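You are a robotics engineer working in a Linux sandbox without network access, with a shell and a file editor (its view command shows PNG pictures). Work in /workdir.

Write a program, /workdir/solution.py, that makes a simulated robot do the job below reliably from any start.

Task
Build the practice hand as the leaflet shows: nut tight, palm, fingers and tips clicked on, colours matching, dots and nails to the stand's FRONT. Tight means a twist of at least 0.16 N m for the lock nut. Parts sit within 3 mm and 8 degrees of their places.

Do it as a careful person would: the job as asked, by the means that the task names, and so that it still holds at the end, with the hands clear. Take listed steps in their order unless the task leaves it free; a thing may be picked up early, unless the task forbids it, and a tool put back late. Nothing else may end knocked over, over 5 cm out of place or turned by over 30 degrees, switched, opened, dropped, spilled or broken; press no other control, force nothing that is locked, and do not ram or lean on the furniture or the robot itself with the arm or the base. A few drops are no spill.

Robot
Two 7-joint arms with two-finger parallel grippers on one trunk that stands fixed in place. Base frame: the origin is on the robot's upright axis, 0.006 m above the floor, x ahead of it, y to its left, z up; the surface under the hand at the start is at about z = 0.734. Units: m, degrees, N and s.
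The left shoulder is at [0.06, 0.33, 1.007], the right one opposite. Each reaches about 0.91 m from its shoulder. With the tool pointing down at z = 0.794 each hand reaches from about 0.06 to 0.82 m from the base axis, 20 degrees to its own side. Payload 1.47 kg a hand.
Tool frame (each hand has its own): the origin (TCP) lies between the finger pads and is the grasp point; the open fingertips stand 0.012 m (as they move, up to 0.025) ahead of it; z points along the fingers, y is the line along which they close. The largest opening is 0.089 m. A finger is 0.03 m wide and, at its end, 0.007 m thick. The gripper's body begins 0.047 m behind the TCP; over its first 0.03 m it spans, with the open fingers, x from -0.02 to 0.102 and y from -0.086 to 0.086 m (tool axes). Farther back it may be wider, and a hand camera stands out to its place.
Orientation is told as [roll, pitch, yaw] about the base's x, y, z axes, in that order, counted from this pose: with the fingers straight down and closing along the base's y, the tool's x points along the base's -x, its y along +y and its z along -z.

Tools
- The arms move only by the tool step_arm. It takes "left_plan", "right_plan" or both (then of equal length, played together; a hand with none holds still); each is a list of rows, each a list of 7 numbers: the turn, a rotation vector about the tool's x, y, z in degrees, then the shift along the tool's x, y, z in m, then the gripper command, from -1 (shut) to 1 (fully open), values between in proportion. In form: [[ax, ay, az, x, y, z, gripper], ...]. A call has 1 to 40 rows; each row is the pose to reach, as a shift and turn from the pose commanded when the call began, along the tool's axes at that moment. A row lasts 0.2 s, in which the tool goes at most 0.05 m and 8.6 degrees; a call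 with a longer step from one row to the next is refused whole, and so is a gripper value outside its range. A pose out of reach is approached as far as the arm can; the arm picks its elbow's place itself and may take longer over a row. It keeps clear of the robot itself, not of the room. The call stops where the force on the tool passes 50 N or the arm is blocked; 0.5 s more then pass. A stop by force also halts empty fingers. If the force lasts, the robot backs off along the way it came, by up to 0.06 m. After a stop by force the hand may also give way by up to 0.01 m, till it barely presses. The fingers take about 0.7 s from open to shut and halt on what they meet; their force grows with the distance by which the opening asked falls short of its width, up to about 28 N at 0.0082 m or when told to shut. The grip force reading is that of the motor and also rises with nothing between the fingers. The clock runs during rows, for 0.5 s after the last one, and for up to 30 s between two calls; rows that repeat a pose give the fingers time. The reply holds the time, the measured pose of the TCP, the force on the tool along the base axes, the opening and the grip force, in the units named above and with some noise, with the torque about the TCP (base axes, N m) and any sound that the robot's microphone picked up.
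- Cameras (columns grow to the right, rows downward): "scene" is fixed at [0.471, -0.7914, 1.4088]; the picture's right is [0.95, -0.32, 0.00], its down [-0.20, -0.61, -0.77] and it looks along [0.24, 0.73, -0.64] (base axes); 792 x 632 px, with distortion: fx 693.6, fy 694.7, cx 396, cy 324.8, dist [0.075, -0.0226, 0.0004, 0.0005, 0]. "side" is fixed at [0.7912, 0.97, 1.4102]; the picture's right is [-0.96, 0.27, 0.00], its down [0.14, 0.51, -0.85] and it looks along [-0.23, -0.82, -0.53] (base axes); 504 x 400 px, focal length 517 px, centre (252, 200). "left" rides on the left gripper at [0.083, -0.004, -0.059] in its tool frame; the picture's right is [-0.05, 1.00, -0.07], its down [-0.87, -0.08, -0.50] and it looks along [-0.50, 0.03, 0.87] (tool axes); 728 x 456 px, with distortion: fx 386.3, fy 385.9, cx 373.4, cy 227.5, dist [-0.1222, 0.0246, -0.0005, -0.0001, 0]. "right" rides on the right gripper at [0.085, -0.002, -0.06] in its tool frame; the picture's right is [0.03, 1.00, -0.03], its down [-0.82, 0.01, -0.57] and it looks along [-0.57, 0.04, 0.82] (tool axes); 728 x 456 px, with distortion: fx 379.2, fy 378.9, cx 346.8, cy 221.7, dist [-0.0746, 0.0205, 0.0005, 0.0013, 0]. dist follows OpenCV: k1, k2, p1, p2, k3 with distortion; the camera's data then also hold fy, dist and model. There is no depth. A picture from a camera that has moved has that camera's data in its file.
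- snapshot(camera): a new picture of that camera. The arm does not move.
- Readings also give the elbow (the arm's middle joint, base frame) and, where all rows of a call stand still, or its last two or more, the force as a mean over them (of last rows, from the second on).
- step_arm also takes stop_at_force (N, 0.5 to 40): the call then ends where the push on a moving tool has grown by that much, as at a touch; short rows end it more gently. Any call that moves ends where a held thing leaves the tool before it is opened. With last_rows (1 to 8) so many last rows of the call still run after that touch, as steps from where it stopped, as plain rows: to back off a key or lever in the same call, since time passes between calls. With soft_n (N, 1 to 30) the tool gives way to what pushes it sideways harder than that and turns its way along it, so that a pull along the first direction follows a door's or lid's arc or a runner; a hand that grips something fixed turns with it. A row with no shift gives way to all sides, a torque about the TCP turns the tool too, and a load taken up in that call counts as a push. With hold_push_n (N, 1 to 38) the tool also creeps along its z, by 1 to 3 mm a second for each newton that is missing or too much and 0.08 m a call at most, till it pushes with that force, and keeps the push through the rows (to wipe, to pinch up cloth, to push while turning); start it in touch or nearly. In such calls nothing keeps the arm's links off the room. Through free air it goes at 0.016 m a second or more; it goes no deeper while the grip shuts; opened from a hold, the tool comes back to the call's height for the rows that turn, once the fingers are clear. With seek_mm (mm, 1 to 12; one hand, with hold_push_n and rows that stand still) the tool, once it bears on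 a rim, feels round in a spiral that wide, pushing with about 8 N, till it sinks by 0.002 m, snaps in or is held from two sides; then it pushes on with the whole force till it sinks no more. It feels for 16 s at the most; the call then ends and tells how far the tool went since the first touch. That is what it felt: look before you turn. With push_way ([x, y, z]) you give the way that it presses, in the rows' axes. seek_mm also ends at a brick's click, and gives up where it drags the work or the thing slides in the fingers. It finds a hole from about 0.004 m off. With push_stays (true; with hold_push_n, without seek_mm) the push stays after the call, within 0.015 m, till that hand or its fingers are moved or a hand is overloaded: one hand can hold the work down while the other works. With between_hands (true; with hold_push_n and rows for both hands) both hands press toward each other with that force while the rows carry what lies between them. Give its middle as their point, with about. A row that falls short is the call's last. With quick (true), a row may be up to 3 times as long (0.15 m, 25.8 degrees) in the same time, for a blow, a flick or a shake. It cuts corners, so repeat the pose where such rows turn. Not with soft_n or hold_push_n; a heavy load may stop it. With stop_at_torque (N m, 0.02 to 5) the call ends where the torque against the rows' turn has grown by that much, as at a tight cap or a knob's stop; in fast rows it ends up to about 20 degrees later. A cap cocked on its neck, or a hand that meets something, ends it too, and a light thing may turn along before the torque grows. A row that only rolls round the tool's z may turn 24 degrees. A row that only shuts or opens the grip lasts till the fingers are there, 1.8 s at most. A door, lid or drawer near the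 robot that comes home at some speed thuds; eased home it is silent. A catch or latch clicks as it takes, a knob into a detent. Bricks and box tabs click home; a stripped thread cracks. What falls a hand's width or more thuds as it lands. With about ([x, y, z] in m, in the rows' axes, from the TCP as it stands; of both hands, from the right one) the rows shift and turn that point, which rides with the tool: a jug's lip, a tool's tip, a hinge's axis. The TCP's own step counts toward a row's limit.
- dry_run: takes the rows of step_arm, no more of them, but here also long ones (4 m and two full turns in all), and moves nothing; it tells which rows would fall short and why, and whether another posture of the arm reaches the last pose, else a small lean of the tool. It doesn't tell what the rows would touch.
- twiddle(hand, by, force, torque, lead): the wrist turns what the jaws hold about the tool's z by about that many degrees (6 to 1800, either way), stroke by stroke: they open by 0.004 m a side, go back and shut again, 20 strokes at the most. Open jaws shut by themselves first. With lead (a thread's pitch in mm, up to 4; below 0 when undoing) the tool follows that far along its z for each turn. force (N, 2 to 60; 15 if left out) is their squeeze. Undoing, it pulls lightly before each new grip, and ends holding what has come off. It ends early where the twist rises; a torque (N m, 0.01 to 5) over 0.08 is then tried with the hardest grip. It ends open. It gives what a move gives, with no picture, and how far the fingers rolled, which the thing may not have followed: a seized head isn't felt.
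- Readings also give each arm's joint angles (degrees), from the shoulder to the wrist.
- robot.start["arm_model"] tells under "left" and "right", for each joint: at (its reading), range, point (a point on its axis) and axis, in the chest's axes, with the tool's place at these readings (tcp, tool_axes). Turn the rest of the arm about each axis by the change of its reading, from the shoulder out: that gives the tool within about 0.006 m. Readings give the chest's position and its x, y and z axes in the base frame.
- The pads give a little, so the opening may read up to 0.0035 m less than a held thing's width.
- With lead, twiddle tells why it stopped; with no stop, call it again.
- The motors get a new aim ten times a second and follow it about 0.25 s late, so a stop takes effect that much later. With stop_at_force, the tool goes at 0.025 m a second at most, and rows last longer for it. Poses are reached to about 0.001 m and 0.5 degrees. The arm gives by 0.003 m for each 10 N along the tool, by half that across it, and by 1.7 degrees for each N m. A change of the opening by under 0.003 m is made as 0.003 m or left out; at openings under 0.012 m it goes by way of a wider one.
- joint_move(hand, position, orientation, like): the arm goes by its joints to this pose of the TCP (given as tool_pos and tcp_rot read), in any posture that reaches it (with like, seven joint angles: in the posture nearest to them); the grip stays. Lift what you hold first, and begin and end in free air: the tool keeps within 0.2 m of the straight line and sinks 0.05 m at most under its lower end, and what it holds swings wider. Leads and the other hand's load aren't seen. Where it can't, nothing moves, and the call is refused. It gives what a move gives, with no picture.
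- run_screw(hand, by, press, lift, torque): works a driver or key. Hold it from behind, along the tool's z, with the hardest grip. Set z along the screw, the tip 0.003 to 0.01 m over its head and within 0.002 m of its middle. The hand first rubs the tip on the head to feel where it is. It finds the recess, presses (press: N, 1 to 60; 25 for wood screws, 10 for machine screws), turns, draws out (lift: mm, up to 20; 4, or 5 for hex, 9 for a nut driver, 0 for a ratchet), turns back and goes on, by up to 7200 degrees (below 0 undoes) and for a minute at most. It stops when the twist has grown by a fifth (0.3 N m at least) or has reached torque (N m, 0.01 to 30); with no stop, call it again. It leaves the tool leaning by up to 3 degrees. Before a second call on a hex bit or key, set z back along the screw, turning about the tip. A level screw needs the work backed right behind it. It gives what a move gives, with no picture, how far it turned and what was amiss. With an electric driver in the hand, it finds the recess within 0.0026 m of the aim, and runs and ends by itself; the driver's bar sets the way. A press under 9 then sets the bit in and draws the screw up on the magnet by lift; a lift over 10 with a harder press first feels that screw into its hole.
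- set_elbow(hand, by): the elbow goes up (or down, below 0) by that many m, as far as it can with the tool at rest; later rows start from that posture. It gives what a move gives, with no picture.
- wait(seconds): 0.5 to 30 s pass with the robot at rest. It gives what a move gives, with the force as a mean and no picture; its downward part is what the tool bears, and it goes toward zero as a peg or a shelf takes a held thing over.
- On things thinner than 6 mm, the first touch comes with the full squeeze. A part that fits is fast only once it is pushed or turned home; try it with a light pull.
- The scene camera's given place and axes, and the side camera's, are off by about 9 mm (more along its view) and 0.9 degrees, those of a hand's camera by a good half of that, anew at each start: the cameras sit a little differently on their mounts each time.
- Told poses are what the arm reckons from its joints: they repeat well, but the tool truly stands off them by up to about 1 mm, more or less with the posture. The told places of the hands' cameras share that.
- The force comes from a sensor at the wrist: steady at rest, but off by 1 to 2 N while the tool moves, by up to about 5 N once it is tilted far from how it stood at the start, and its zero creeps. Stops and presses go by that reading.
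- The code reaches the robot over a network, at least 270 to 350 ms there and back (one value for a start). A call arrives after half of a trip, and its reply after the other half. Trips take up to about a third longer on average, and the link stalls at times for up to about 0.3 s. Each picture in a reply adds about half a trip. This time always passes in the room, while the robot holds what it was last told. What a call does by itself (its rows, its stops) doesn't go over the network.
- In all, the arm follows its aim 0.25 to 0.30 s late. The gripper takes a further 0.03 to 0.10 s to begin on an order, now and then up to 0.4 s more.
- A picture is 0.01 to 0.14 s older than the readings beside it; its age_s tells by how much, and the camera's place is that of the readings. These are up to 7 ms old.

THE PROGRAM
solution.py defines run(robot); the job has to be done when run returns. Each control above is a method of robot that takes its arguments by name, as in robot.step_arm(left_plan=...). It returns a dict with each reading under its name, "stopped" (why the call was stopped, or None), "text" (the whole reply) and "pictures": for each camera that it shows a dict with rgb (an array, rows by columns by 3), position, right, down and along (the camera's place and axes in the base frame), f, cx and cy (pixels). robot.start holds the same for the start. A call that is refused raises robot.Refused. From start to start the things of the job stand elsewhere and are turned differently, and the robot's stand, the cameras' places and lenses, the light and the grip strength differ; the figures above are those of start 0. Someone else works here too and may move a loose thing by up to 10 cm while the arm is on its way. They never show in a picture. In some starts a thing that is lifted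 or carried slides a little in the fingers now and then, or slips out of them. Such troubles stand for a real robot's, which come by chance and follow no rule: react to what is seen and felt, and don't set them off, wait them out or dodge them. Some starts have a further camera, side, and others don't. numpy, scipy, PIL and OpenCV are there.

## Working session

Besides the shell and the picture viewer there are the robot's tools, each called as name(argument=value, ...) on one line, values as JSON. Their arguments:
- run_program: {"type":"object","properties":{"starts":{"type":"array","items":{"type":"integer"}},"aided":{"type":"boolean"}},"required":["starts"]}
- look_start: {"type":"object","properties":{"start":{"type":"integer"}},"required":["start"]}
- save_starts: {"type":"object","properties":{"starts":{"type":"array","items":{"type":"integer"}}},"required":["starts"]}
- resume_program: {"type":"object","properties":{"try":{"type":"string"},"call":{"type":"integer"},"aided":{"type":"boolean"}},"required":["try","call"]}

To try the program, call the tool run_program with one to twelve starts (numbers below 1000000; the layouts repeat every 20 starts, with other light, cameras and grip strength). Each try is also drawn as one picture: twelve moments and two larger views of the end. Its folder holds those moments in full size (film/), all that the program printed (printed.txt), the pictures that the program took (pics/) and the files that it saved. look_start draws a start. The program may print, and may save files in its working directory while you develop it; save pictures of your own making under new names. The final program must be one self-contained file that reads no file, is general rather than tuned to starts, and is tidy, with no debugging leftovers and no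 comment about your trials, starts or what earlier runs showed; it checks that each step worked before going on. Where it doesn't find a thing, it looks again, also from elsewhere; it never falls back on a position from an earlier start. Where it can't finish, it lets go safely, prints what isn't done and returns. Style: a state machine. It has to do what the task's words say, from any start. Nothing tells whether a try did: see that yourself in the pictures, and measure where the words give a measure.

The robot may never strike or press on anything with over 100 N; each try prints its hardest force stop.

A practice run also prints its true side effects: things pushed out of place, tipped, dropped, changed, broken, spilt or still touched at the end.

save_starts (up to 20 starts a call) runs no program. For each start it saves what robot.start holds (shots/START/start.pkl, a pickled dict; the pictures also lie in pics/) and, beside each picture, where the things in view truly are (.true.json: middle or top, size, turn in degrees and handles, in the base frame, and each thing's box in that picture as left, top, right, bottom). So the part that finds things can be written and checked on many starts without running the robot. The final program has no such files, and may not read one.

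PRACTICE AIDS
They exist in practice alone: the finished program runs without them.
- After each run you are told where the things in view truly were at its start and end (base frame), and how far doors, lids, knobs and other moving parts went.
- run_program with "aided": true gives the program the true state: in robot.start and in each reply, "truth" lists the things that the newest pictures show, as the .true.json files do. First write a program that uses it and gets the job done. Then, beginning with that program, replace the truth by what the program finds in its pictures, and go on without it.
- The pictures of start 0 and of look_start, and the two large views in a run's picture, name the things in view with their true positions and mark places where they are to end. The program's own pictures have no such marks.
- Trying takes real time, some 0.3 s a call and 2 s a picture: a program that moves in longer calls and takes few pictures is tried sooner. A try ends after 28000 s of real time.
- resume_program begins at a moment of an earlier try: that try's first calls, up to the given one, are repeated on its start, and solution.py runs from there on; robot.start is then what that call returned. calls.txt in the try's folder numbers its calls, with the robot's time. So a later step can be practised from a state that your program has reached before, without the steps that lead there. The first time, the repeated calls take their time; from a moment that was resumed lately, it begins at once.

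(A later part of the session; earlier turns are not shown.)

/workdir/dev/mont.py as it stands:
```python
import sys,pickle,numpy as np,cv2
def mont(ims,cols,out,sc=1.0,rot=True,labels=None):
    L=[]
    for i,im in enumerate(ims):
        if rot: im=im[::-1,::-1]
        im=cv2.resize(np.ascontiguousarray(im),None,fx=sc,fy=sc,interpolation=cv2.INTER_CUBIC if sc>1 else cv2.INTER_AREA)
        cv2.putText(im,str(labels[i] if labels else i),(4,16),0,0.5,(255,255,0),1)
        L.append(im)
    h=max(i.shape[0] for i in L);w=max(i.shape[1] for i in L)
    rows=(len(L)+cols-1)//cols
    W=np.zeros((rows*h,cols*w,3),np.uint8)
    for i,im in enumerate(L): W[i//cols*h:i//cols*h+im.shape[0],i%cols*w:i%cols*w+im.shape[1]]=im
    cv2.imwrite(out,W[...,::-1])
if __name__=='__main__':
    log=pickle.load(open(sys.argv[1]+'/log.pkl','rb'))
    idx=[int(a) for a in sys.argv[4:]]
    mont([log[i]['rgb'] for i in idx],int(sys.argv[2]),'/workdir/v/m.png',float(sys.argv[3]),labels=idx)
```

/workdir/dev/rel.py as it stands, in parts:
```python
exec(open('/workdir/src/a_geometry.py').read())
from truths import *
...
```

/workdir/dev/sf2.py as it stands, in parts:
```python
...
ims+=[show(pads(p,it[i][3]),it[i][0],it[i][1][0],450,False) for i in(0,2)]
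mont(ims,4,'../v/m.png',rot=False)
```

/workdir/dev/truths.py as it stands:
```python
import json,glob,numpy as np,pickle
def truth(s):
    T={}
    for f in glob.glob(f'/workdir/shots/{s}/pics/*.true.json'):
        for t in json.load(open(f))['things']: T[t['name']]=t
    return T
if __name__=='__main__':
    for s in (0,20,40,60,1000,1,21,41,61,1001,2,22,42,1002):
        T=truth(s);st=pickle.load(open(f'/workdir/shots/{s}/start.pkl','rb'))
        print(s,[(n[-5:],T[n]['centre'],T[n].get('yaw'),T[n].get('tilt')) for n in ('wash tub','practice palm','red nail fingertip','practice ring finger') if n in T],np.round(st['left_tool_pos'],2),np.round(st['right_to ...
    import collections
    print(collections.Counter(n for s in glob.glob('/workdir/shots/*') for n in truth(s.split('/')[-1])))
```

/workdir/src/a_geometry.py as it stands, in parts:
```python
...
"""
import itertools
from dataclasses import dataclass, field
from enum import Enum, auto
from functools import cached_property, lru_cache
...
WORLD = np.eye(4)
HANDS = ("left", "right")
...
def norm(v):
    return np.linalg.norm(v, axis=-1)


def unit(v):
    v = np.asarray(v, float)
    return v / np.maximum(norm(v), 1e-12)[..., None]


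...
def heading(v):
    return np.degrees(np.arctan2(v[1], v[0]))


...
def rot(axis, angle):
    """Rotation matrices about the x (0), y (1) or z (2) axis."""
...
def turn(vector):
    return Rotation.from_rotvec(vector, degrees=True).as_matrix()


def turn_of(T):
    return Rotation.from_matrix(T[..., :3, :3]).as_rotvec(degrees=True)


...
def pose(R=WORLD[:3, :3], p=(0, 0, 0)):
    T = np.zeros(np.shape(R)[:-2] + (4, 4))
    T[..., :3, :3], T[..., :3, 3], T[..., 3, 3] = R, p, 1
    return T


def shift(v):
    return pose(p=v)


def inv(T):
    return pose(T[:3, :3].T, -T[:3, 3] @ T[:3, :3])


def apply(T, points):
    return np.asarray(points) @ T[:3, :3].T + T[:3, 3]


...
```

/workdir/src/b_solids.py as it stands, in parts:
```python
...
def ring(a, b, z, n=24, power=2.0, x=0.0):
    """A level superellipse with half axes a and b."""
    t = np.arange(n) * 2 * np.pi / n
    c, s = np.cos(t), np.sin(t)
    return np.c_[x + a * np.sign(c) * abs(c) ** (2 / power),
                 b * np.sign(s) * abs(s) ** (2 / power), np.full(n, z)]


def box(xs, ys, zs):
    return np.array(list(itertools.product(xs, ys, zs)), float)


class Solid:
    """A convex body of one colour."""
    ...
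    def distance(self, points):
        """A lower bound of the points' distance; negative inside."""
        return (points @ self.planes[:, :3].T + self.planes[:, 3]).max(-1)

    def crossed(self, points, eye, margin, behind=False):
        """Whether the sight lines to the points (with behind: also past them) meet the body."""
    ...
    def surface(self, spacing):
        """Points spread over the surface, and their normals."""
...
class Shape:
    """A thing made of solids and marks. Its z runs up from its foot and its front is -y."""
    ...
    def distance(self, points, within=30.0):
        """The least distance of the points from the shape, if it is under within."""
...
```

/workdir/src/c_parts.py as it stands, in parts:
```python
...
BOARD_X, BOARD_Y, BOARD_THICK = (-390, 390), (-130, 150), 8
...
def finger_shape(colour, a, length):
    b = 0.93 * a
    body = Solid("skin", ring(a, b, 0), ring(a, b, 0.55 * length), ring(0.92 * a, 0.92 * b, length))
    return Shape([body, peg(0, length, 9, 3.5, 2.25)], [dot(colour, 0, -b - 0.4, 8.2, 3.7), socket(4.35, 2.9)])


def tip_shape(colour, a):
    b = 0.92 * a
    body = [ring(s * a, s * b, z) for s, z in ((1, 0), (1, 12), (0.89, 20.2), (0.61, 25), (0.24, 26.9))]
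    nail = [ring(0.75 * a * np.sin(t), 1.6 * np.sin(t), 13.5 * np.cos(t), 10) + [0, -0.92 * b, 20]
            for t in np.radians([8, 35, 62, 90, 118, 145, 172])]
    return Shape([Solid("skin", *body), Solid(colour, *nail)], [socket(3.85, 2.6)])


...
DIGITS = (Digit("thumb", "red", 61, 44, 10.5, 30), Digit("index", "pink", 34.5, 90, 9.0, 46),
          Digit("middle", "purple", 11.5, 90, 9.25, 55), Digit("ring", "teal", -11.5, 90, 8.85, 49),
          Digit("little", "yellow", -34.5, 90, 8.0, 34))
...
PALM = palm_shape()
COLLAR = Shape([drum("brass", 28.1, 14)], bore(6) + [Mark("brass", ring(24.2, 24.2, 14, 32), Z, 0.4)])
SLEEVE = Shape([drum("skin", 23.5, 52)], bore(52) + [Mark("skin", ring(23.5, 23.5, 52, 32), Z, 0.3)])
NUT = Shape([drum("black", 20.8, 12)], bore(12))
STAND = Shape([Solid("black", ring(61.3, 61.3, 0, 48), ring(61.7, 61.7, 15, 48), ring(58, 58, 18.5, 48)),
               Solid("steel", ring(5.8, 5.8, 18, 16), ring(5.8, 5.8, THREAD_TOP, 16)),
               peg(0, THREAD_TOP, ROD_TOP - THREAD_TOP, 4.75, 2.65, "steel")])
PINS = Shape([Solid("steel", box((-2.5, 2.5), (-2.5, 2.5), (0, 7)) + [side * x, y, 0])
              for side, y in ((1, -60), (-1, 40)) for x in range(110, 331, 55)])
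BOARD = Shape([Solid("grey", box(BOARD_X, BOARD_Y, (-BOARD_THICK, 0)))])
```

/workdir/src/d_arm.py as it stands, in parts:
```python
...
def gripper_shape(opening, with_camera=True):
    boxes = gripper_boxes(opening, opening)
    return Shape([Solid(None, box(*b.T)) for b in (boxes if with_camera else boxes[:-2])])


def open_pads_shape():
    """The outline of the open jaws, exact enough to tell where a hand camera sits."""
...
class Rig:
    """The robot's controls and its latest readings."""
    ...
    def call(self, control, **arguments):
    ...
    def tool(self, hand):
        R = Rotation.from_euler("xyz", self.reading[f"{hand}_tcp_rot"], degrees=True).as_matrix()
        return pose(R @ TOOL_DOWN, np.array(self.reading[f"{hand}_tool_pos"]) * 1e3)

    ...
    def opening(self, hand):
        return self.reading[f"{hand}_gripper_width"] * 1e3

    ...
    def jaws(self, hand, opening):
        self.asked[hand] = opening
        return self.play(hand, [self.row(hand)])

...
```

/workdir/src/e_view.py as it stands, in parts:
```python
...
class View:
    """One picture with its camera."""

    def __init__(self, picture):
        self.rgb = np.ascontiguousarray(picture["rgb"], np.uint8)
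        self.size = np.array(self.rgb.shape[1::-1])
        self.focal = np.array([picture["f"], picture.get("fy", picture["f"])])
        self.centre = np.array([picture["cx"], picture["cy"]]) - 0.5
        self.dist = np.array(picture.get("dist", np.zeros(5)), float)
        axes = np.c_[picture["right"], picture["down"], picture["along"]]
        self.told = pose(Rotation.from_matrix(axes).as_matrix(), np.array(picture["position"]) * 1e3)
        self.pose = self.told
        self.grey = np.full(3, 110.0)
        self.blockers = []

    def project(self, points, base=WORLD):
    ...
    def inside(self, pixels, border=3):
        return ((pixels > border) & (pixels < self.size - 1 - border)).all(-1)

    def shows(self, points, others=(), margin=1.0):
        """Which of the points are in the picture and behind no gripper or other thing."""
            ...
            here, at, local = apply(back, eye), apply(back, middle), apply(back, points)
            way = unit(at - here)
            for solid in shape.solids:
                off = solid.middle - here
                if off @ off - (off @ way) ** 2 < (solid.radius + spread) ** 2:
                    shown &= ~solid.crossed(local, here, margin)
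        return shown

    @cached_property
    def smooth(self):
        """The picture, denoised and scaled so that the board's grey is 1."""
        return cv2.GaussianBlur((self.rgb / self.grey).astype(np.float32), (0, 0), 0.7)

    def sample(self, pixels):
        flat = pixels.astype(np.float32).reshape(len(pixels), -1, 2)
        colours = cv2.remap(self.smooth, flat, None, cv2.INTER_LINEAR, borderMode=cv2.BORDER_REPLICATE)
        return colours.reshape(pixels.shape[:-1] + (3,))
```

```bash
cd /workdir && cat > src/f_fit.py <<'E'
# ---------------------------------------------------------------- fitting shapes to pictures

CONTRAST = np.array([[0.33, 0.33, 0.33], [1, -1, 0], [0.5, 0.5, -1]], np.float32).T


def outline(shape, T, view, others=()):
    """The visible points of a shape's outlines, in its own axes, and their normals in the picture."""
    eye, found = apply(inv(T), view.pose[:3, 3]), [np.zeros((0, 5))]
    for piece in shape.solids + shape.marks:
        flat = isinstance(piece, Mark)
        if piece.colour is None or flat and unit(eye - piece.middle) @ piece.normal < piece.steep:
            continue
        pixels = view.project(piece.corners, T)
        first = cv2.convexHull(pixels.astype(np.float32), returnPoints=False)[:, 0]
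        second = np.roll(first, -1)
        sides = pixels[second] - pixels[first]
        run = np.r_[0, np.cumsum(norm(sides) + 1e-6)]
        count = int(min(run[-1] / 2.5, 150)) + 1
        at = (np.arange(count) + 0.5) / count * run[-1]
        k = np.searchsorted(run, at) - 1
        t = ((at - run[k]) / (run[k + 1] - run[k]))[:, None]
        points = piece.corners[first[k]] * (1 - t) + piece.corners[second[k]] * t
        hidden = np.zeros(count, bool)
        for solid in shape.solids:
            if solid is not piece and not (flat and solid.distance(piece.middle) < 0.6):
                hidden |= solid.crossed(points, eye, -0.3 if flat else 0.3, behind=solid.colour == piece.colour)
        found.append(np.c_[points, unit(sides[k][:, ::-1] * [1, -1])][~hidden])
    found = np.vstack(found)
    if len(found):
        found = found[view.shows(apply(T, found[:, :3]), others)]
    return found[:, :3], found[:, 3:]


def edges(view, pixels, normals, reach):
    """How far along each normal the nearest strong edge lies, and how clear it is (0 to 1)."""
    steps = np.arange(-reach - 1.5, reach + 1.6, 0.5)
    line = pixels[:, None] + normals[:, None] * steps[:, None]
    along = (normals[:, ::-1] * [1, -1])[:, None]
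    profile = (view.sample(line - along) + view.sample(line) + view.sample(line + along)) @ CONTRAST / 3
    slope, steps = norm(profile[:, 4:] - profile[:, :-4]), steps[3:-3]
    before, here, after = slope[:, :-2], slope[:, 1:-1], slope[:, 2:]
    merit = (here >= before) * (here > after) * here * np.exp(-0.85 * (steps / reach) ** 2)
    best = np.arange(len(merit)), merit.argmax(1)
    a, b, c = before[best], here[best], after[best]
    offset = steps[best[1]] + 0.25 * np.clip((a - c) / np.minimum(a - 2 * b + c, -1e-9), -1, 1)
    return offset, np.clip((b - 0.04) / 0.15, 0, 1) * (merit[best] > 0)


def refine(shape, T, views, spread, others=(), reaches=(6, 4, 3, 2, 2), axes=WORLD, pivot=None):
    """The pose near T that lays a shape's outlines on the pictures' edges.

    spread tells how far T may be off: three angles about the pivot and three lengths, along the given axes.
    """
    prior, moved = 1 / np.maximum(spread, 1e-3) ** 2, np.zeros(6)
    centre = pose(axes[:3, :3], apply(T, shape.middle if pivot is None else pivot))

    def placed(x):
        return centre @ pose(turn(x[:3]), x[3:]) @ inv(centre) @ T

    for reach in reaches:
        now, nearby = placed(moved), [placed(moved + d) for d in 0.01 * np.eye(6)]
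        rows = [np.zeros((0, 8))]
        for view in views:
            points, normals = outline(shape, now, view, others)
            if len(points) > 3:
                pixels = view.project(points, now)
                slopes = [((view.project(points, P) - pixels) * normals).sum(1) * 100 for P in nearby]
                rows.append(np.column_stack([*slopes, *edges(view, pixels, normals, reach)]))
        rows = np.vstack(rows)
        J, offset, clear = rows[:, :6], rows[:, 6], rows[:, 7]
        step = np.zeros(6)
        for scale in np.array([0.6, 0.4, 0.25, 0.25]) * reach:
            weight = 0.5 * clear / (1 + ((offset - J @ step) / scale) ** 2)
            step = np.linalg.solve(J.T * weight @ J + np.diag(prior), J.T * weight @ offset - prior * moved)
        moved += step
    return placed(moved)


def support(shape, T, views, others=()):
    """The share of a shape's visible outlines that lies on edges of the pictures."""
    hits = [np.zeros(6)]
    for view in views:
        points, normals = outline(shape, T, view, others)
        if len(points):
            offset, clear = edges(view, view.project(points, T), normals, 4)
            slack = 0.7 + 0.4 * view.focal[0] / norm(T[:3, 3] - view.pose[:3, 3])
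            hits.append(clear * np.exp(-0.5 * (offset / slack) ** 2))
    return np.concatenate(hits).mean()


E
cat > src/g_calibrate.py <<'E'
# ---------------------------------------------------------------- where the hand cameras truly sit

def tie_points(views):
    """Features seen in two views: the views' indices, and the sight lines in each camera's axes."""
    sift, features, ties = cv2.SIFT_create(1200, contrastThreshold=0.012, enable_precise_upscale=True), [], []
    for view in views:
        keys, codes = sift.detectAndCompute(cv2.cvtColor(view.rgb, cv2.COLOR_RGB2GRAY), 1 - view.covered(view.blockers, 40))
        features.append((view.rays([k.pt for k in keys]), np.sqrt(codes / codes.sum(1, keepdims=True))))
    for i, j in itertools.combinations(range(len(views)), 2):
        gaps = np.sqrt(np.maximum(2 - 2 * features[i][1] @ features[j][1].T, 0))
        match, two = gaps.argmin(1), np.partition(gaps, 1, axis=1)
        good = (two[:, 0] < 0.72 * two[:, 1]) & (gaps.argmin(0)[match] == np.arange(len(match)))
        ties.append(np.c_[np.tile([i, j], (good.sum(), 1)), features[i][0][good], features[j][0][match[good]]])
    ties = np.vstack(ties)
    return ties[:, :2].astype(int), ties[:, 2:].reshape(-1, 2, 3)


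def cross_sights(poses, pairs, rays):
    """By what angle each pair of sight lines misses, and the point where they meet."""
    a, b = np.einsum("nkij,nkj->kni", poses[pairs, :3, :3], rays)
    base = poses[pairs[:, 1], :3, 3] - poses[pairs[:, 0], :3, 3]
    n, m, w = np.cross(base, a), np.cross(base, b), np.cross(a, b)
    miss = np.degrees((n * b).sum(1) / np.hypot(norm(n), norm(m)))
    return miss, poses[pairs[:, 0], :3, 3] + a * ((m * w).sum(1) / (norm(w) ** 2 + 1e-9))[:, None]


class Cameras:
    """Takes pictures with the hand cameras and corrects their told places."""

    def __init__(self, rig):
        self.rig = rig
        self.told = {h: inv(rig.tool(h)) @ View(rig.robot.start["pictures"][h]).told for h in HANDS}
        self.mounts = dict(self.told)
        self.greys = {h: np.full(3, 110.0) for h in HANDS}

    def snap(self, hand):
        view = View(self.rig.call("snapshot", camera=hand)["pictures"][hand], hand)
        view.tool = view.told @ inv(self.told[hand])
        view.pose, view.grey = view.tool @ self.mounts[hand], self.greys[hand]
        view.blockers = [(gripper_shape(round(self.rig.opening(h)), h != hand), self.rig.tool(h)) for h in HANDS]
        return view

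    def calibrate(self, views):
        """Finds the mounts from features shared by views with open jaws. Returns those features' places."""
        pairs, rays = tie_points(views)

        def poses(mounts):
            return np.array([view.tool @ mounts[view.hand] for view in views])

        def changed(x):
            return {h: pose(turn(d[:3]), d[3:]) @ self.mounts[h] for h, d in zip(HANDS, x.reshape(2, 6))}

        def misfit(x, scale, spread):
            miss = cross_sights(poses(changed(x)), pairs, rays)[0] / scale
            return np.r_[0.3 * np.sign(miss) * np.sqrt(np.log1p(miss ** 2)), x / np.repeat([0.8, spread] * 2, 3)]

        for scale, spread, reaches in ((0.8, 8, ()), (0.2, 8, (24, 16, 10, 6, 3)), (0.1, 0.3, (4, 2)), (0.07, 0.2, (2, 2))):
            near = abs(cross_sights(poses(self.mounts), pairs, rays)[0]) < 7 * scale + 0.3
            pairs, rays = pairs[near], rays[near]
            self.mounts = changed(least_squares(misfit, np.zeros(12), args=(scale, spread)).x)
            for hand in HANDS:
                own = [view for view in views if view.hand == hand]
                self.mounts[hand] = self.seen_by_pads(hand, own, reaches)
        for view, T in zip(views, poses(self.mounts)):
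            view.pose = T
        miss, points = cross_sights(poses(self.mounts), pairs, rays)
        return points[abs(miss) < 0.12]

    def seen_by_pads(self, hand, views, reaches):
        """The mount, shifted so that the open pads lie where the pictures show them."""
        views = [copy(view) for view in views]
        for view in views:
            view.pose, view.blockers = self.mounts[hand], []
        return inv(refine(open_pads_shape(), WORLD, views, (0, 0, 0, 9, 9, 9), reaches=reaches)) @ self.mounts[hand]


E
python - <<'E'
s=open('/workdir/src/a_geometry.py').read()
s=s.replace("import itertools\n","import itertools\nfrom copy import copy\n")
open('/workdir/src/a_geometry.py','w').write(s)
s=open('/workdir/src/e_view.py').read()
s=s.replace("def __init__(self, picture):\n","def __init__(self, picture, hand=None):\n        self.hand, self.tool = hand, None\n")
s=s.replace("""    @cached_property
    def smooth""","""    def covered(self, things, margin):
        \"\"\"A mask of the pixels that things cover, widened by a margin in pixels.\"\"\"
        mask = np.zeros(self.rgb.shape[:2], np.uint8)
        for shape, T in things:
            for solid in shape.solids:
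                if apply(inv(self.pose) @ T, solid.corners)[:, 2].min() > 2:
                    hull = cv2.convexHull(self.project(solid.corners, T).round().astype(np.int32))
                    cv2.fillConvexPoly(mask, hull, 1)
                    cv2.polylines(mask, [hull], True, 1, 2 * margin + 1)
        return mask

    @cached_property
    def smooth""")
open('/workdir/src/e_view.py','w').write(s)
E
cat > dev/data.py <<'E'
import sys,pickle,time,glob,os
for f in sorted(glob.glob('/workdir/src/*.py')): exec(compile(open(f).read(),f,'exec'))
from mont import mont
from truths import truth
np.set_printoptions(precision=2,suppress=True,linewidth=170)
class Replay:
    class Refused(Exception): pass
    def __init__(s,n): s.start=pickle.load(open(f'/workdir/shots/{n}/start.pkl','rb'))
    def snapshot(s,camera): return {'pictures':{camera:s.p}}
RUNS=sorted(glob.glob('/workdir/runs/00[67]_*'),key=lambda r:int(r.split('start')[1]))
def load(run):
    n=int(run.split('start')[1]);r=Replay(n);rig=Rig(r);cams=Cameras(rig);views=[];T=truth(n)
    for p in pickle.load(open(run+'/log.pkl','rb'))[1:]:
        r.p=p;rig.reading=p['read'];views.append(cams.snap(p['cam']))
        for t in p['truth'] or []: T[t['name']]=t
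    return n,cams,views,T
E
cat > dev/t2.py <<'E'
from data import *
ims=[];out={}
for run in RUNS:
    n,cams,views,T=load(run);t=time.time();P=cams.calibrate(views)
    z=P[(P[:,2]>700)&(P[:,2]<800),2];h=ndimage.gaussian_filter1d(np.histogram(z,100,(700,800))[0].astype(float),2)
    s=[]
    for hand in HANDS:
        vs=[copy(v) for v in views if v.hand==hand]
        for v in vs: v.pose=cams.mounts[hand];v.blockers=[]
        s.append(support(open_pads_shape(),WORLD,vs))
    print(n,len(P),len(z),700.5+h.argmax(),T['lock nut']['foot_top_z'][0],*[np.r_[turn_of(inv(cams.told[h])@cams.mounts[h]),(cams.mounts[h]-cams.told[h])[:3,3]] for h in HANDS],np.array(s),round(time.time()-t,1),'practice hand stand' in T)
    out[n]=(cams.mounts,P)
pickle.dump(out,open('cal.pkl','wb'))
E
cd dev; python t2.py
```

```text
2 626 569 768.5 0.747 [-0.22  0.2  -0.06 -1.14  0.51 -4.96] [-0.03  0.33  0.14  6.62 -5.71  0.39] [0.9  0.87] 1.9 True
3 412 352 761.5 0.742 [-0.36  0.04  0.46 -5.02  5.35  3.78] [ 0.05 -0.19  0.33 -2.35  5.66  4.79] [0.91 0.81] 1.8 True
4 409 345 778.5 0.757 [ 0.46 -0.09  0.3   6.71  0.35 -4.02] [-0.46  0.32  0.23 -9.17 -1.38 10.53] [0.86 0.84] 1.7 True
5 384 338 771.5 0.751 [-0.5  -0.1  -0.05 -1.18 -2.17  2.88] [-0.03 -0.29 -0.44  0.26  3.23  1.47] [0.9  0.87] 1.6 True
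7 376 341 764.5 0.752 [-0.35  0.11 -0.17  1.6   0.89 -3.15] [-0.09  0.39 -0.1   0.43 -1.66 -3.94] [0.83 0.8 ] 1.7 True
8 550 445 777.5 0.757 [ 0.61  0.49 -0.04 -3.41  2.08  4.43] [-0.08  0.09  0.65  0.76  3.43  2.77] [0.83 0.84] 1.8 True
9 431 404 767.5 0.749 [  0.36   0.17  -0.03   4.18  -2.52 -13.02] [ 0.5  -0.31 -0.25  2.92  1.99 -9.76] [0.88 0.81] 1.9 True
10 501 435 735.5 0.743 [-0.16  0.15 -0.18  4.85 -4.65 -6.52] [ 0.37 -0.05 -0.25  7.89  0.09 -8.57] [0.88 0.85] 1.8 True
11 444 335 737.5 0.743 [-0.09  0.55  0.02  6.94 -1.9  -4.49] [-0.57  0.18  0.07  1.49  2.56 -1.94] [0.87 0.86] 1.8 True
12 515 449 769.5 0.75 [ 0.59 -0.39 -0.1   5.57  0.66  5.16] [-0.2   0.17 -0.37  1.21  1.29 -4.37] [0.83 0.81] 1.9 True
14 520 462 764.5 0.744 [-0.02 -0.43  0.87  3.5  -2.15 -1.07] [-0.15  0.13  0.61 -0.04 -1.19  4.54] [0.83 0.82] 1.8 True
17 705 615 765.5 0.745 [-0.04 -0.08  0.41 -0.58  2.1   2.88] [ 0.18  0.09 -0.75  2.58  3.97 -3.43] [0.82 0.82] 2.0 True
20 661 523 778.5 0.742 [ 0.11 -0.26 -0.4  -1.64  3.88  8.79] [-0.2  -0.52 -0.17  6.93  2.94 -4.72] [0.85 0.85] 1.9 True
21 325 297 747.5 0.755 [-0.12 -0.29  0.55 -8.14  2.09 11.43] [ 0.09 -0.07  0.41  0.2   1.97 -4.66] [0.89 0.86] 1.7 True
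26 608 513 733.5 0.741 [ 0.09  0.38 -0.41  4.    0.06  2.65] [ 0.33 -0.05 -0.11  2.2  -6.38 -8.78] [0.82 0.81] 1.9 True
```

```bash
cd /workdir && python - <<'E'
s=open('/workdir/src/g_calibrate.py').read()
s=s.replace('''def cross_sights(poses, pairs, rays):
    """By what angle each pair of sight lines misses, and the point where they meet."""''','''def misses(poses, pairs, rays):
    """By what angle each pair of sight lines fails to meet."""''')
s=s.replace('''    n, m, w = np.cross(base, a), np.cross(base, b), np.cross(a, b)
    miss = np.degrees((n * b).sum(1) / np.hypot(norm(n), norm(m)))
    return miss, poses[pairs[:, 0], :3, 3] + a * ((m * w).sum(1) / (norm(w) ** 2 + 1e-9))[:, None]
''','''    n, m = np.cross(base, a), np.cross(base, b)
    return np.degrees((n * b).sum(1) / (np.hypot(norm(n), norm(m)) + 1e-9))
''')
s=s.replace("cross_sights(poses(changed(x)), pairs, rays)[0]","misses(poses(changed(x)), pairs, rays)").replace("cross_sights(poses(self.mounts), pairs, rays)[0]","misses(poses(self.mounts), pairs, rays)")
s=s.replace('''        miss, points = cross_sights(poses(self.mounts), pairs, rays)
        return points[abs(miss) < 0.12]
''','').replace("Finds the mounts from features shared by views with open jaws. Returns those features' places.","Finds the mounts from the features that views share, and from the open jaws in them.")
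open('/workdir/src/g_calibrate.py','w').write(s)
s=open('/workdir/src/c_parts.py').read()
s=s.replace('''BOARD = Shape([Solid("grey", box(BOARD_X, BOARD_Y, (-BOARD_THICK, 0)))])''','''BOARD = Shape(STAND.solids + [Solid("grey", box(BOARD_X, BOARD_Y, (-BOARD_THICK, 0)))])''')
open('/workdir/src/c_parts.py','w').write(s)
E
cat > src/j_find.py <<'E'
# ---------------------------------------------------------------- finding the stand

def grid(xs, ys, z=0.0):
    return np.stack(np.meshgrid(xs, ys, [z]), -1)[:, :, 0].astype(float)


def colours_at(view, points):
    """The colours that a view has at points, and which of them it really shows."""
    pixels = view.project(points)
    at = np.clip(pixels, 0, view.size - 1).astype(int)
    return view.sample(pixels), view.inside(pixels) & view.free[at[..., 1], at[..., 0]]


def dark_discs(views):
    """Likely places of the stand's foot: a dull dark disc within a duller, brighter ring."""
    radius = norm(grid(*[np.arange(-100, 101, 5)] * 2))
    masks = [m.astype(np.float32) / m.sum() for m in ((radius > 30) & (radius < 57), (radius > 68) & (radius < 95))]
    places = np.array([grid(np.arange(350, 1050, 5), np.arange(-600, 700, 5), z) for z in range(730, 795, 8)])
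    total, count = np.zeros(places.shape[:3]), np.full(places.shape[:3], 2.0)
    for view, (k, level) in itertools.product(views, enumerate(places)):
        colours, shown = colours_at(view, level)
        light = np.log(colours + 0.05)
        disc, around = (cv2.filter2D(np.dstack([value * shown, shown]), -1, mask)
                        for value, mask in zip((light.max(-1), np.minimum(light.min(-1), 0.2)), masks))
        weight = np.minimum(disc[..., 1], around[..., 1]) > 0.7
        total[k] += weight * (around[..., 0] / (around[..., 1] + 1e-3) - disc[..., 0] / (disc[..., 1] + 1e-3))
        count[k] += weight
    merit = total / count
    peaks = merit == ndimage.maximum_filter(merit, (19, 21, 21))
    return places[peaks][np.argsort(-merit[peaks])[:4]] - 9 * Z


def board_yaw(views, foot):
    """The turn at which the board's rim best follows the pictures, with the word FRONT ahead of the rod."""
    xs, ys = np.arange(-360, 361, 30), np.arange(-110, 131, 30)
    rim = np.array([np.r_[box(xs, np.add(BOARD_Y, (-d, d)), (0,)), box(np.add(BOARD_X, (-d, d)), ys, (0,))] for d in (-9, 9)])
    yaws = np.arange(-180, 180, 0.5)
    merit, word = np.zeros(len(yaws)), np.zeros(len(yaws))
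    for view in views:
        colours, shown = colours_at(view, foot + np.einsum("aij,bkj->abki", rot(2, yaws), rim))
        merit += (np.minimum(norm((colours[:, 0] - colours[:, 1]) @ CONTRAST), 0.3) * shown.all(1)).sum(1)
        colours, shown = colours_at(view, foot + box(range(-18, 19), (-48, -45, -42), (18.5,)) @ rot(2, -yaws))
        word += abs(np.diff(colours[..., 1].reshape(len(yaws), -1, 3), axis=1)).mean((1, 2)) * shown.all(1)
    return yaws[np.argmax(merit * (word >= np.roll(word, len(yaws) // 2)))]


def find_board(views):
    """The pose of the board, with its origin under the stand's rod, or None."""
    for foot in dark_discs(views):
        T = refine(STAND, shift(foot), views, (0, 0, 0, 9, 9, 9), reaches=(12, 8, 5))
        T = pose(rot(2, board_yaw(views, T[:3, 3])), T[:3, 3])
        T = refine(BOARD, T, views, (0, 0, 2, 5, 5, 5), reaches=(8, 5, 3, 2, 2))
        if min(support(BOARD, T, views), support(STAND, T, views)) > 0.35:
            return T
    return None


E
python - <<'E'
s=open('/workdir/src/e_view.py').read()
s=s.replace("""    @cached_property
    def smooth""","""    @cached_property
    def free(self):
        return self.covered(self.blockers, 4) == 0

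    @cached_property
    def smooth""")
open('/workdir/src/e_view.py','w').write(s)
E
cat >> dev/data.py <<'E'
def ready(run):
    n,cams,views,T=load(run);cams.mounts=pickle.load(open('/workdir/dev/cal.pkl','rb'))[n][0]
    for v in views: v.pose=v.tool@cams.mounts[v.hand]
    return n,cams,views,T
E
cat > dev/t3.py <<'E'
from data import *
out={}
for run in RUNS:
    n,cams,views,T=ready(run);t=time.time();B=find_board(views);out[n]=B
    st=T['practice hand stand'];tr=np.r_[st['centre'][:2],T['lock nut']['foot_top_z'][0]]*1e3
    S=[refine(STAND,B,[v for v in views if v.hand==h],(0,0,0,3,3,3))[:3,3]-tr for h in HANDS]
    print(n,B[:3,3]-tr,*S,round(heading(B[:3,0])-st['yaw'],1),np.array([support(BOARD,B,views),support(STAND,B,views)]),round(time.time()-t,1))
pickle.dump(out,open('boards.pkl','wb'))
E
cd dev; python t3.py
```

```text
2 [-0.7  -0.59 -0.88] [-0.75 -0.99  1.23] [-0.65 -0.8   1.46] 0.3 [0.7  0.59] 3.9
3 [-1.13  0.39 -1.83] [-0.98  0.15 -0.08] [-1.44  0.41  0.31] -0.3 [0.64 0.6 ] 3.9
4 [-0.07  0.18 -0.54] [-0.12 -0.04  1.44] [-0.02  0.24  1.47] 0.4 [0.72 0.61] 2.2
5 [ 0.43 -0.51 -0.38] [ 0.36 -0.59  1.06] [ 0.36 -0.29  0.46] 0.4 [0.7  0.72] 3.2
7 [-0.33  0.24 -2.2 ] [ 0.3  -0.24 -1.14] [-0.88  1.05  0.71] 0.3 [0.55 0.46] 2.2
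8 [-0.8  -0.4  -1.17] [-0.52 -0.77  0.02] [-0.69  0.11  0.22] -0.2 [0.7  0.61] 3.2
9 [-0.49  0.72 -1.09] [-0.81  1.04  0.42] [-0.2  -0.08  0.73] 0.0 [0.66 0.65] 2.6
10 [ 0.13  0.17 -0.12] [ 0.12 -0.    1.3 ] [-0.13 -0.23  2.  ] 0.1 [0.68 0.65] 2.2
11 [-0.25  1.2  -1.66] [-0.07  1.22 -0.19] [-0.84  0.42  0.88] -0.4 [0.71 0.67] 2.2
12 [-0.91  0.24 -1.89] [-0.82  0.3   0.4 ] [-1.09 -0.17  0.04] 0.3 [0.72 0.62] 2.8
14 [ 0.36  0.13 -0.47] [0.5  0.05 0.94] [0.49 0.31 1.38] -0.2 [0.71 0.62] 2.2
17 [ 0.22 -0.52 -1.22] [ 0.22 -0.39  0.86] [ 0.21 -0.57  1.26] 0.1 [0.71 0.56] 2.8
20 [-0.02 -0.68 -1.06] [ 0.03 -0.48  0.88] [ 0.05 -0.38  0.77] 0.0 [0.72 0.62] 3.3
21 [-0.23 -0.23 -0.02] [-0.35 -0.26  2.08] [0.16 0.88 0.49] -0.1 [0.71 0.61] 2.2
26 [-1.03  0.35 -1.31] [-1.07  0.68  0.81] [-1.12  0.15  1.03] 0.4 [0.73 0.58] 2.2
```

```bash
cd /workdir && sed -i 's/^BOARD = Shape.*/BOARD = Shape(STAND.solids, [Mark("grey", ring(390, 140, 0, 120, 60) + [0, 10, 0], Z)])/' src/c_parts.py && python - <<'E'
s=open('/workdir/src/c_parts.py').read()
s=s.replace('''ring(390, 140, 0, 120, 60) + [0, 10, 0]''','box(BOARD_X, BOARD_Y, (0,))')
open('/workdir/src/c_parts.py','w').write(s)
E
cd dev; python t3.py
cat >> data.py <<'E'
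SH={'wrist collar':COLLAR,'wrist sleeve':SLEEVE,'lock nut':NUT,'practice palm':PALM}
for d in DIGITS:
    SH['practice thumb' if d.name=='thumb' else f'practice {d.name} finger']=finger_shape(d.colour,d.half_width,d.length)
    SH[f'{d.colour} nail fingertip']=tip_shape(d.colour,.92*d.half_width)
def tpose(t):
    R=rot(2,t['yaw'])@rot(0,t['tilt']);return pose(R,np.array(t['centre'])*1e3-R@SH[t['name']].middle)
def show(sh,T,v,px=200,others=(),pad=10):
    P,N=outline(sh,T,v,others);u=v.project(sh.corners,T);m=(u.min(0)+u.max(0))/2;s=px/((u.max(0)-u.min(0)).max()+pad)
    im=cv2.warpAffine(v.rgb,np.array([[s,0,px/2-s*m[0]],[0,s,px/2-s*m[1]]]),(px,px),flags=cv2.INTER_CUBIC)
    for q in (v.project(P,T)-m)*s+px/2: cv2.circle(im,(int(q[0]*16),int(q[1]*16)),10,(0,255,0),-1,cv2.LINE_AA,4)
    return im
E
cat > t4.py <<'E'
from data import *
import collections
BS=pickle.load(open('boards.pkl','rb'));D=collections.defaultdict(list)
for run in RUNS:
    n,cams,views,T=ready(run);B=BS[n];G=[]
    for v in views:
        c,ok=colours_at(v,apply(B,grid(range(-370,380,10),range(-115,140,10))));v.grey=np.median(c[ok],0)*v.grey;del v.smooth;G.append(v.grey)
    print(n,np.array(G)[:,1].round(),G[0]/G[0][1],G[5]/G[5][1],G[6]/G[6][1],G[11]/G[11][1])
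    P={k:tpose(T[k]) for k in SH}
    for v in views:
        c,ok=colours_at(v,apply(B,grid(range(-370,380,25),(-160,-150,170))));D['table']+=list(c[ok])
        g=apply(B,grid(range(-370,380,12),range(-115,140,12))).reshape(-1,3);c,ok=colours_at(v,g);D['grey']+=list(c[ok&v.shows(g,[(SH[k],P[k]) for k in SH]+[(STAND,B),(PINS,B)],4)][::3])
    for k,sh in SH.items():
        oth=[(SH[j],P[j]) for j in SH if j!=k]+[(STAND,B)]
        vs=[v for v in views if v.inside(v.project(P[k][:3,3]),20) and norm(v.pose[:3,3]-P[k][:3,3])<450]
        Q=refine(sh,P[k],vs,(4,4,4,2,2,2),oth,(3,2,2))
        if support(sh,Q,vs,oth)<.45: continue
        for v in vs:
            eye=apply(inv(Q),v.pose[:3,3])
            for so in sh.solids:
                p,nn=so.surface(so.radius/6);ok=(nn*unit(eye-p)).sum(1)>.4
                for o in sh.solids:
                    if o is not so: ok&=~o.crossed(p,eye,1)
                for m in sh.marks:
                    if m.colour!=so.colour: ok&=norm(p-m.middle)>10
                u=v.project(p,Q);h=cv2.convexHull(v.project(so.corners,Q).astype(np.float32))
                ok&=np.array([cv2.pointPolygonTest(h,tuple(map(float,x)),True)>1.5 for x in u])
                ok&=v.shows(apply(Q,p),oth,2)
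                if ok.any(): D[so.colour]+=list(v.sample(u[ok]))
pickle.dump(dict(D),open('cols.pkl','wb'))
ims=[]
for k,c in D.items():
    L=np.log(np.array(c)+.05);u,w,l=L[:,0]-L[:,1],L[:,2]-L[:,1],L.max(1)
    print(k,len(c),*[np.percentile(a,[2,16,50,84,98]) for a in(u,w,l)])
    H=np.histogram2d(-w,u,(240,280),((-1.2,1.8),(-1.3,2.2)))[0];im=np.repeat((np.log1p(H)/np.log1p(H.max())*255).astype(np.uint8)[...,None],3,2)
    im[16::40,:,2]=120;im[:,24::40,2]=120;im[96,:,0]=150;im[:,104,0]=150;ims.append(im)
mont(ims,4,'../v/m.png',1.3,False,list(D))
E
python t4.py
```

```text
2 [-0.64 -0.9   0.68] [-0.75 -0.99  1.24] [-0.66 -0.8   1.49] 0.4 [0.66 0.73] 4.0
3 [-1.09  0.43 -0.84] [-0.98  0.15 -0.06] [-1.44  0.41  0.32] -0.3 [0.64 0.68] 3.9
4 [0.02 0.17 0.79] [-0.13 -0.04  1.45] [-0.02  0.23  1.48] 0.4 [0.68 0.76] 2.2
5 [ 0.37 -0.55  0.28] [ 0.36 -0.59  1.06] [ 0.36 -0.29  0.46] 0.3 [0.73 0.78] 3.4
7 [-0.18  0.27 -1.02] [ 0.29 -0.24 -1.12] [-0.89  1.03  0.74] 0.2 [0.55 0.54] 2.2
8 [-0.68 -0.41 -0.27] [-0.53 -0.77  0.02] [-0.7   0.11  0.22] -0.2 [0.68 0.7 ] 3.2
9 [-0.37  0.77 -0.48] [-0.81  1.04  0.43] [-0.21 -0.08  0.74] 0.0 [0.65 0.69] 2.7
10 [0.25 0.24 0.6 ] [ 0.12 -0.    1.3 ] [-0.14 -0.23  2.01] 0.1 [0.69 0.72] 2.2
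11 [-0.08  1.14 -0.96] [-0.07  1.22 -0.18] [-0.84  0.42  0.88] -0.4 [0.73 0.74] 2.3
12 [-0.72  0.23 -1.07] [-0.83  0.31  0.41] [-1.1  -0.17  0.04] 0.4 [0.71 0.71] 2.8
14 [0.43 0.12 0.71] [0.5  0.05 0.95] [0.49 0.3  1.4 ] -0.1 [0.67 0.74] 2.3
17 [ 0.41 -0.42  0.03] [ 0.21 -0.39  0.87] [ 0.21 -0.57  1.28] 0.1 [0.67 0.68] 2.7
20 [ 0.14 -0.29 -0.13] [ 0.03 -0.47  0.89] [ 0.05 -0.38  0.77] 0.0 [0.68 0.72] 3.0
21 [-0.2  -0.18  0.48] [-0.35 -0.26  2.08] [0.15 0.88 0.51] -0.1 [0.66 0.66] 2.1
26 [-0.76  0.5  -0.43] [-1.08  0.68  0.83] [-1.12  0.15  1.04] 0.5 [0.68 0.68] 2.1
2 [142. 145. 153. 154. 143. 142. 158. 131. 136. 139. 143. 143.] [0.98 1.   1.04] [0.97 1.   1.04] [1.07 1.   1.04] [1.06 1.   1.04]
3 [171. 159. 165. 158. 173. 162. 160. 170. 169. 175. 166. 168.] [0.96 1.   0.9 ] [0.95 1.   0.91] [0.88 1.   0.98] [0.87 1.   0.98]
4 [148. 142. 146. 145. 139. 134. 169. 163. 159. 157. 158. 151.] [1.03 1.   1.05] [1.02 1.   1.05] [0.98 1.   0.9 ] [0.99 1.   0.89]
5 [190. 177. 194. 163. 162. 186. 165. 191. 171. 182. 134. 157.] [0.92 1.   0.94] [0.91 1.   0.95] [0.94 1.   0.97] [0.94 1.   0.98]
7 [148. 144. 146. 150. 133. 136. 121. 121. 111. 116. 131. 112.] [1.02 1.   0.94] [1.02 1.   0.94] [1.24 1.   0.87] [1.23 1.   0.87]
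8 [142. 123. 126. 139. 129. 123. 121. 115. 113. 116. 118. 110.] [0.9  1.   0.96] [0.89 1.   0.97] [1.01 1.   1.02] [1.01 1.   1.01]
9 [142. 128. 140. 127. 124. 136. 131. 142. 129. 130. 133. 133.] [1.01 1.   1.02] [1.   1.   1.02] [0.99 1.   0.97] [0.98 1.   0.96]
10 [163. 154. 149. 142. 128. 152. 139. 128. 134. 129. 133. 134.] [0.92 1.   1.12] [0.92 1.   1.12] [1.04 1.   1.03] [1.04 1.   1.03]
11 [131. 125. 131. 125. 121. 118. 153. 141. 142. 141. 145. 143.] [1.06 1.   0.94] [1.05 1.   0.95] [0.94 1.   0.9 ] [0.94 1.   0.9 ]
12 [136. 128. 122. 126. 121. 122. 128. 128. 134. 133. 133. 133.] [0.96 1.   1.01] [0.95 1.   1.01] [0.97 1.   0.93] [0.97 1.   0.93]
14 [148. 139. 139. 148. 134. 133. 131. 132. 145. 130. 114. 126.] [1.   1.   1.03] [0.99 1.   1.02] [1.05 1.   0.93] [1.04 1.   0.93]
17 [148. 146. 154. 147. 146. 156. 151. 136. 142. 155. 125. 145.] [1.01 1.   0.88] [1.01 1.   0.88] [1.05 1.   1.01] [1.04 1.   1.01]
20 [153. 132. 130. 127. 134. 132. 126. 127. 117. 128. 128. 114.] [0.98 1.   0.98] [0.97 1.   0.98] [0.98 1.   1.05] [0.97 1.   1.05]
21 [154. 140. 147. 151. 143. 140. 109. 116. 110. 112. 106. 113.] [0.98 1.   0.98] [0.97 1.   0.98] [0.99 1.   1.08] [1.   1.   1.08]
26 [129. 131. 128. 127. 126. 122. 129. 136. 146. 140. 134. 142.] [1.   1.   1.11] [0.99 1.   1.12] [0.97 1.   0.93] [0.96 1.   0.93]
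table 10099 [0.05 0.09 0.14 0.19 0.29] [-0.53 -0.35 -0.24 -0.17 -0.13] [0.02 0.31 0.43 0.55 0.63]
grey 40549 [-0.02 -0.01 -0.    0.    0.02] [-0.01 -0.    0.    0.01  0.02] [-0.2   0.    0.06  0.1   0.14]
brass 8446 [-0.    0.12  0.25  0.34  0.44] [-1.21 -0.76 -0.62 -0.42  0.02] [-0.45 -0.08  0.22  0.54  0.69]
skin 36296 [0.07 0.18 0.23 0.28 0.34] [-0.32 -0.25 -0.2  -0.17 -0.13] [-0.08  0.21  0.51  0.6   0.69]
black 6302 [-0.    0.01  0.02  0.04  0.05] [-0.04 -0.02 -0.01  0.    0.02] [-1.37 -0.73 -0.53 -0.38 -0.22]
white 21397 [-0.01  0.03  0.06  0.09  0.14] [-0.13 -0.09 -0.05 -0.01  0.06] [0.12 0.33 0.5  0.61 0.69]
red 369 [0.25 0.5  0.9  1.17 1.37] [-0.43 -0.18 -0.04  0.08  0.23] [-0.26 -0.08  0.07  0.22  0.46]
pink 269 [0.25 0.41 0.52 0.59 0.65] [0.01 0.09 0.14 0.21 0.29] [0.18 0.32 0.42 0.49 0.58]
purple 460 [0.11 0.25 0.39 0.51 0.6 ] [0.08 0.27 0.49 0.65 0.79] [-0.52 -0.28 -0.1   0.08  0.37]
teal 197 [-0.97 -0.8  -0.52 -0.24 -0.06] [-0.1  -0.04 -0.    0.03  0.08] [-0.37 -0.21 -0.07  0.03  0.33]
yellow 19 [0.16 0.23 0.26 0.3  0.31] [-0.34 -0.31 -0.26 -0.19 -0.17] [-0.12  0.    0.32  0.5   0.6 ]
```

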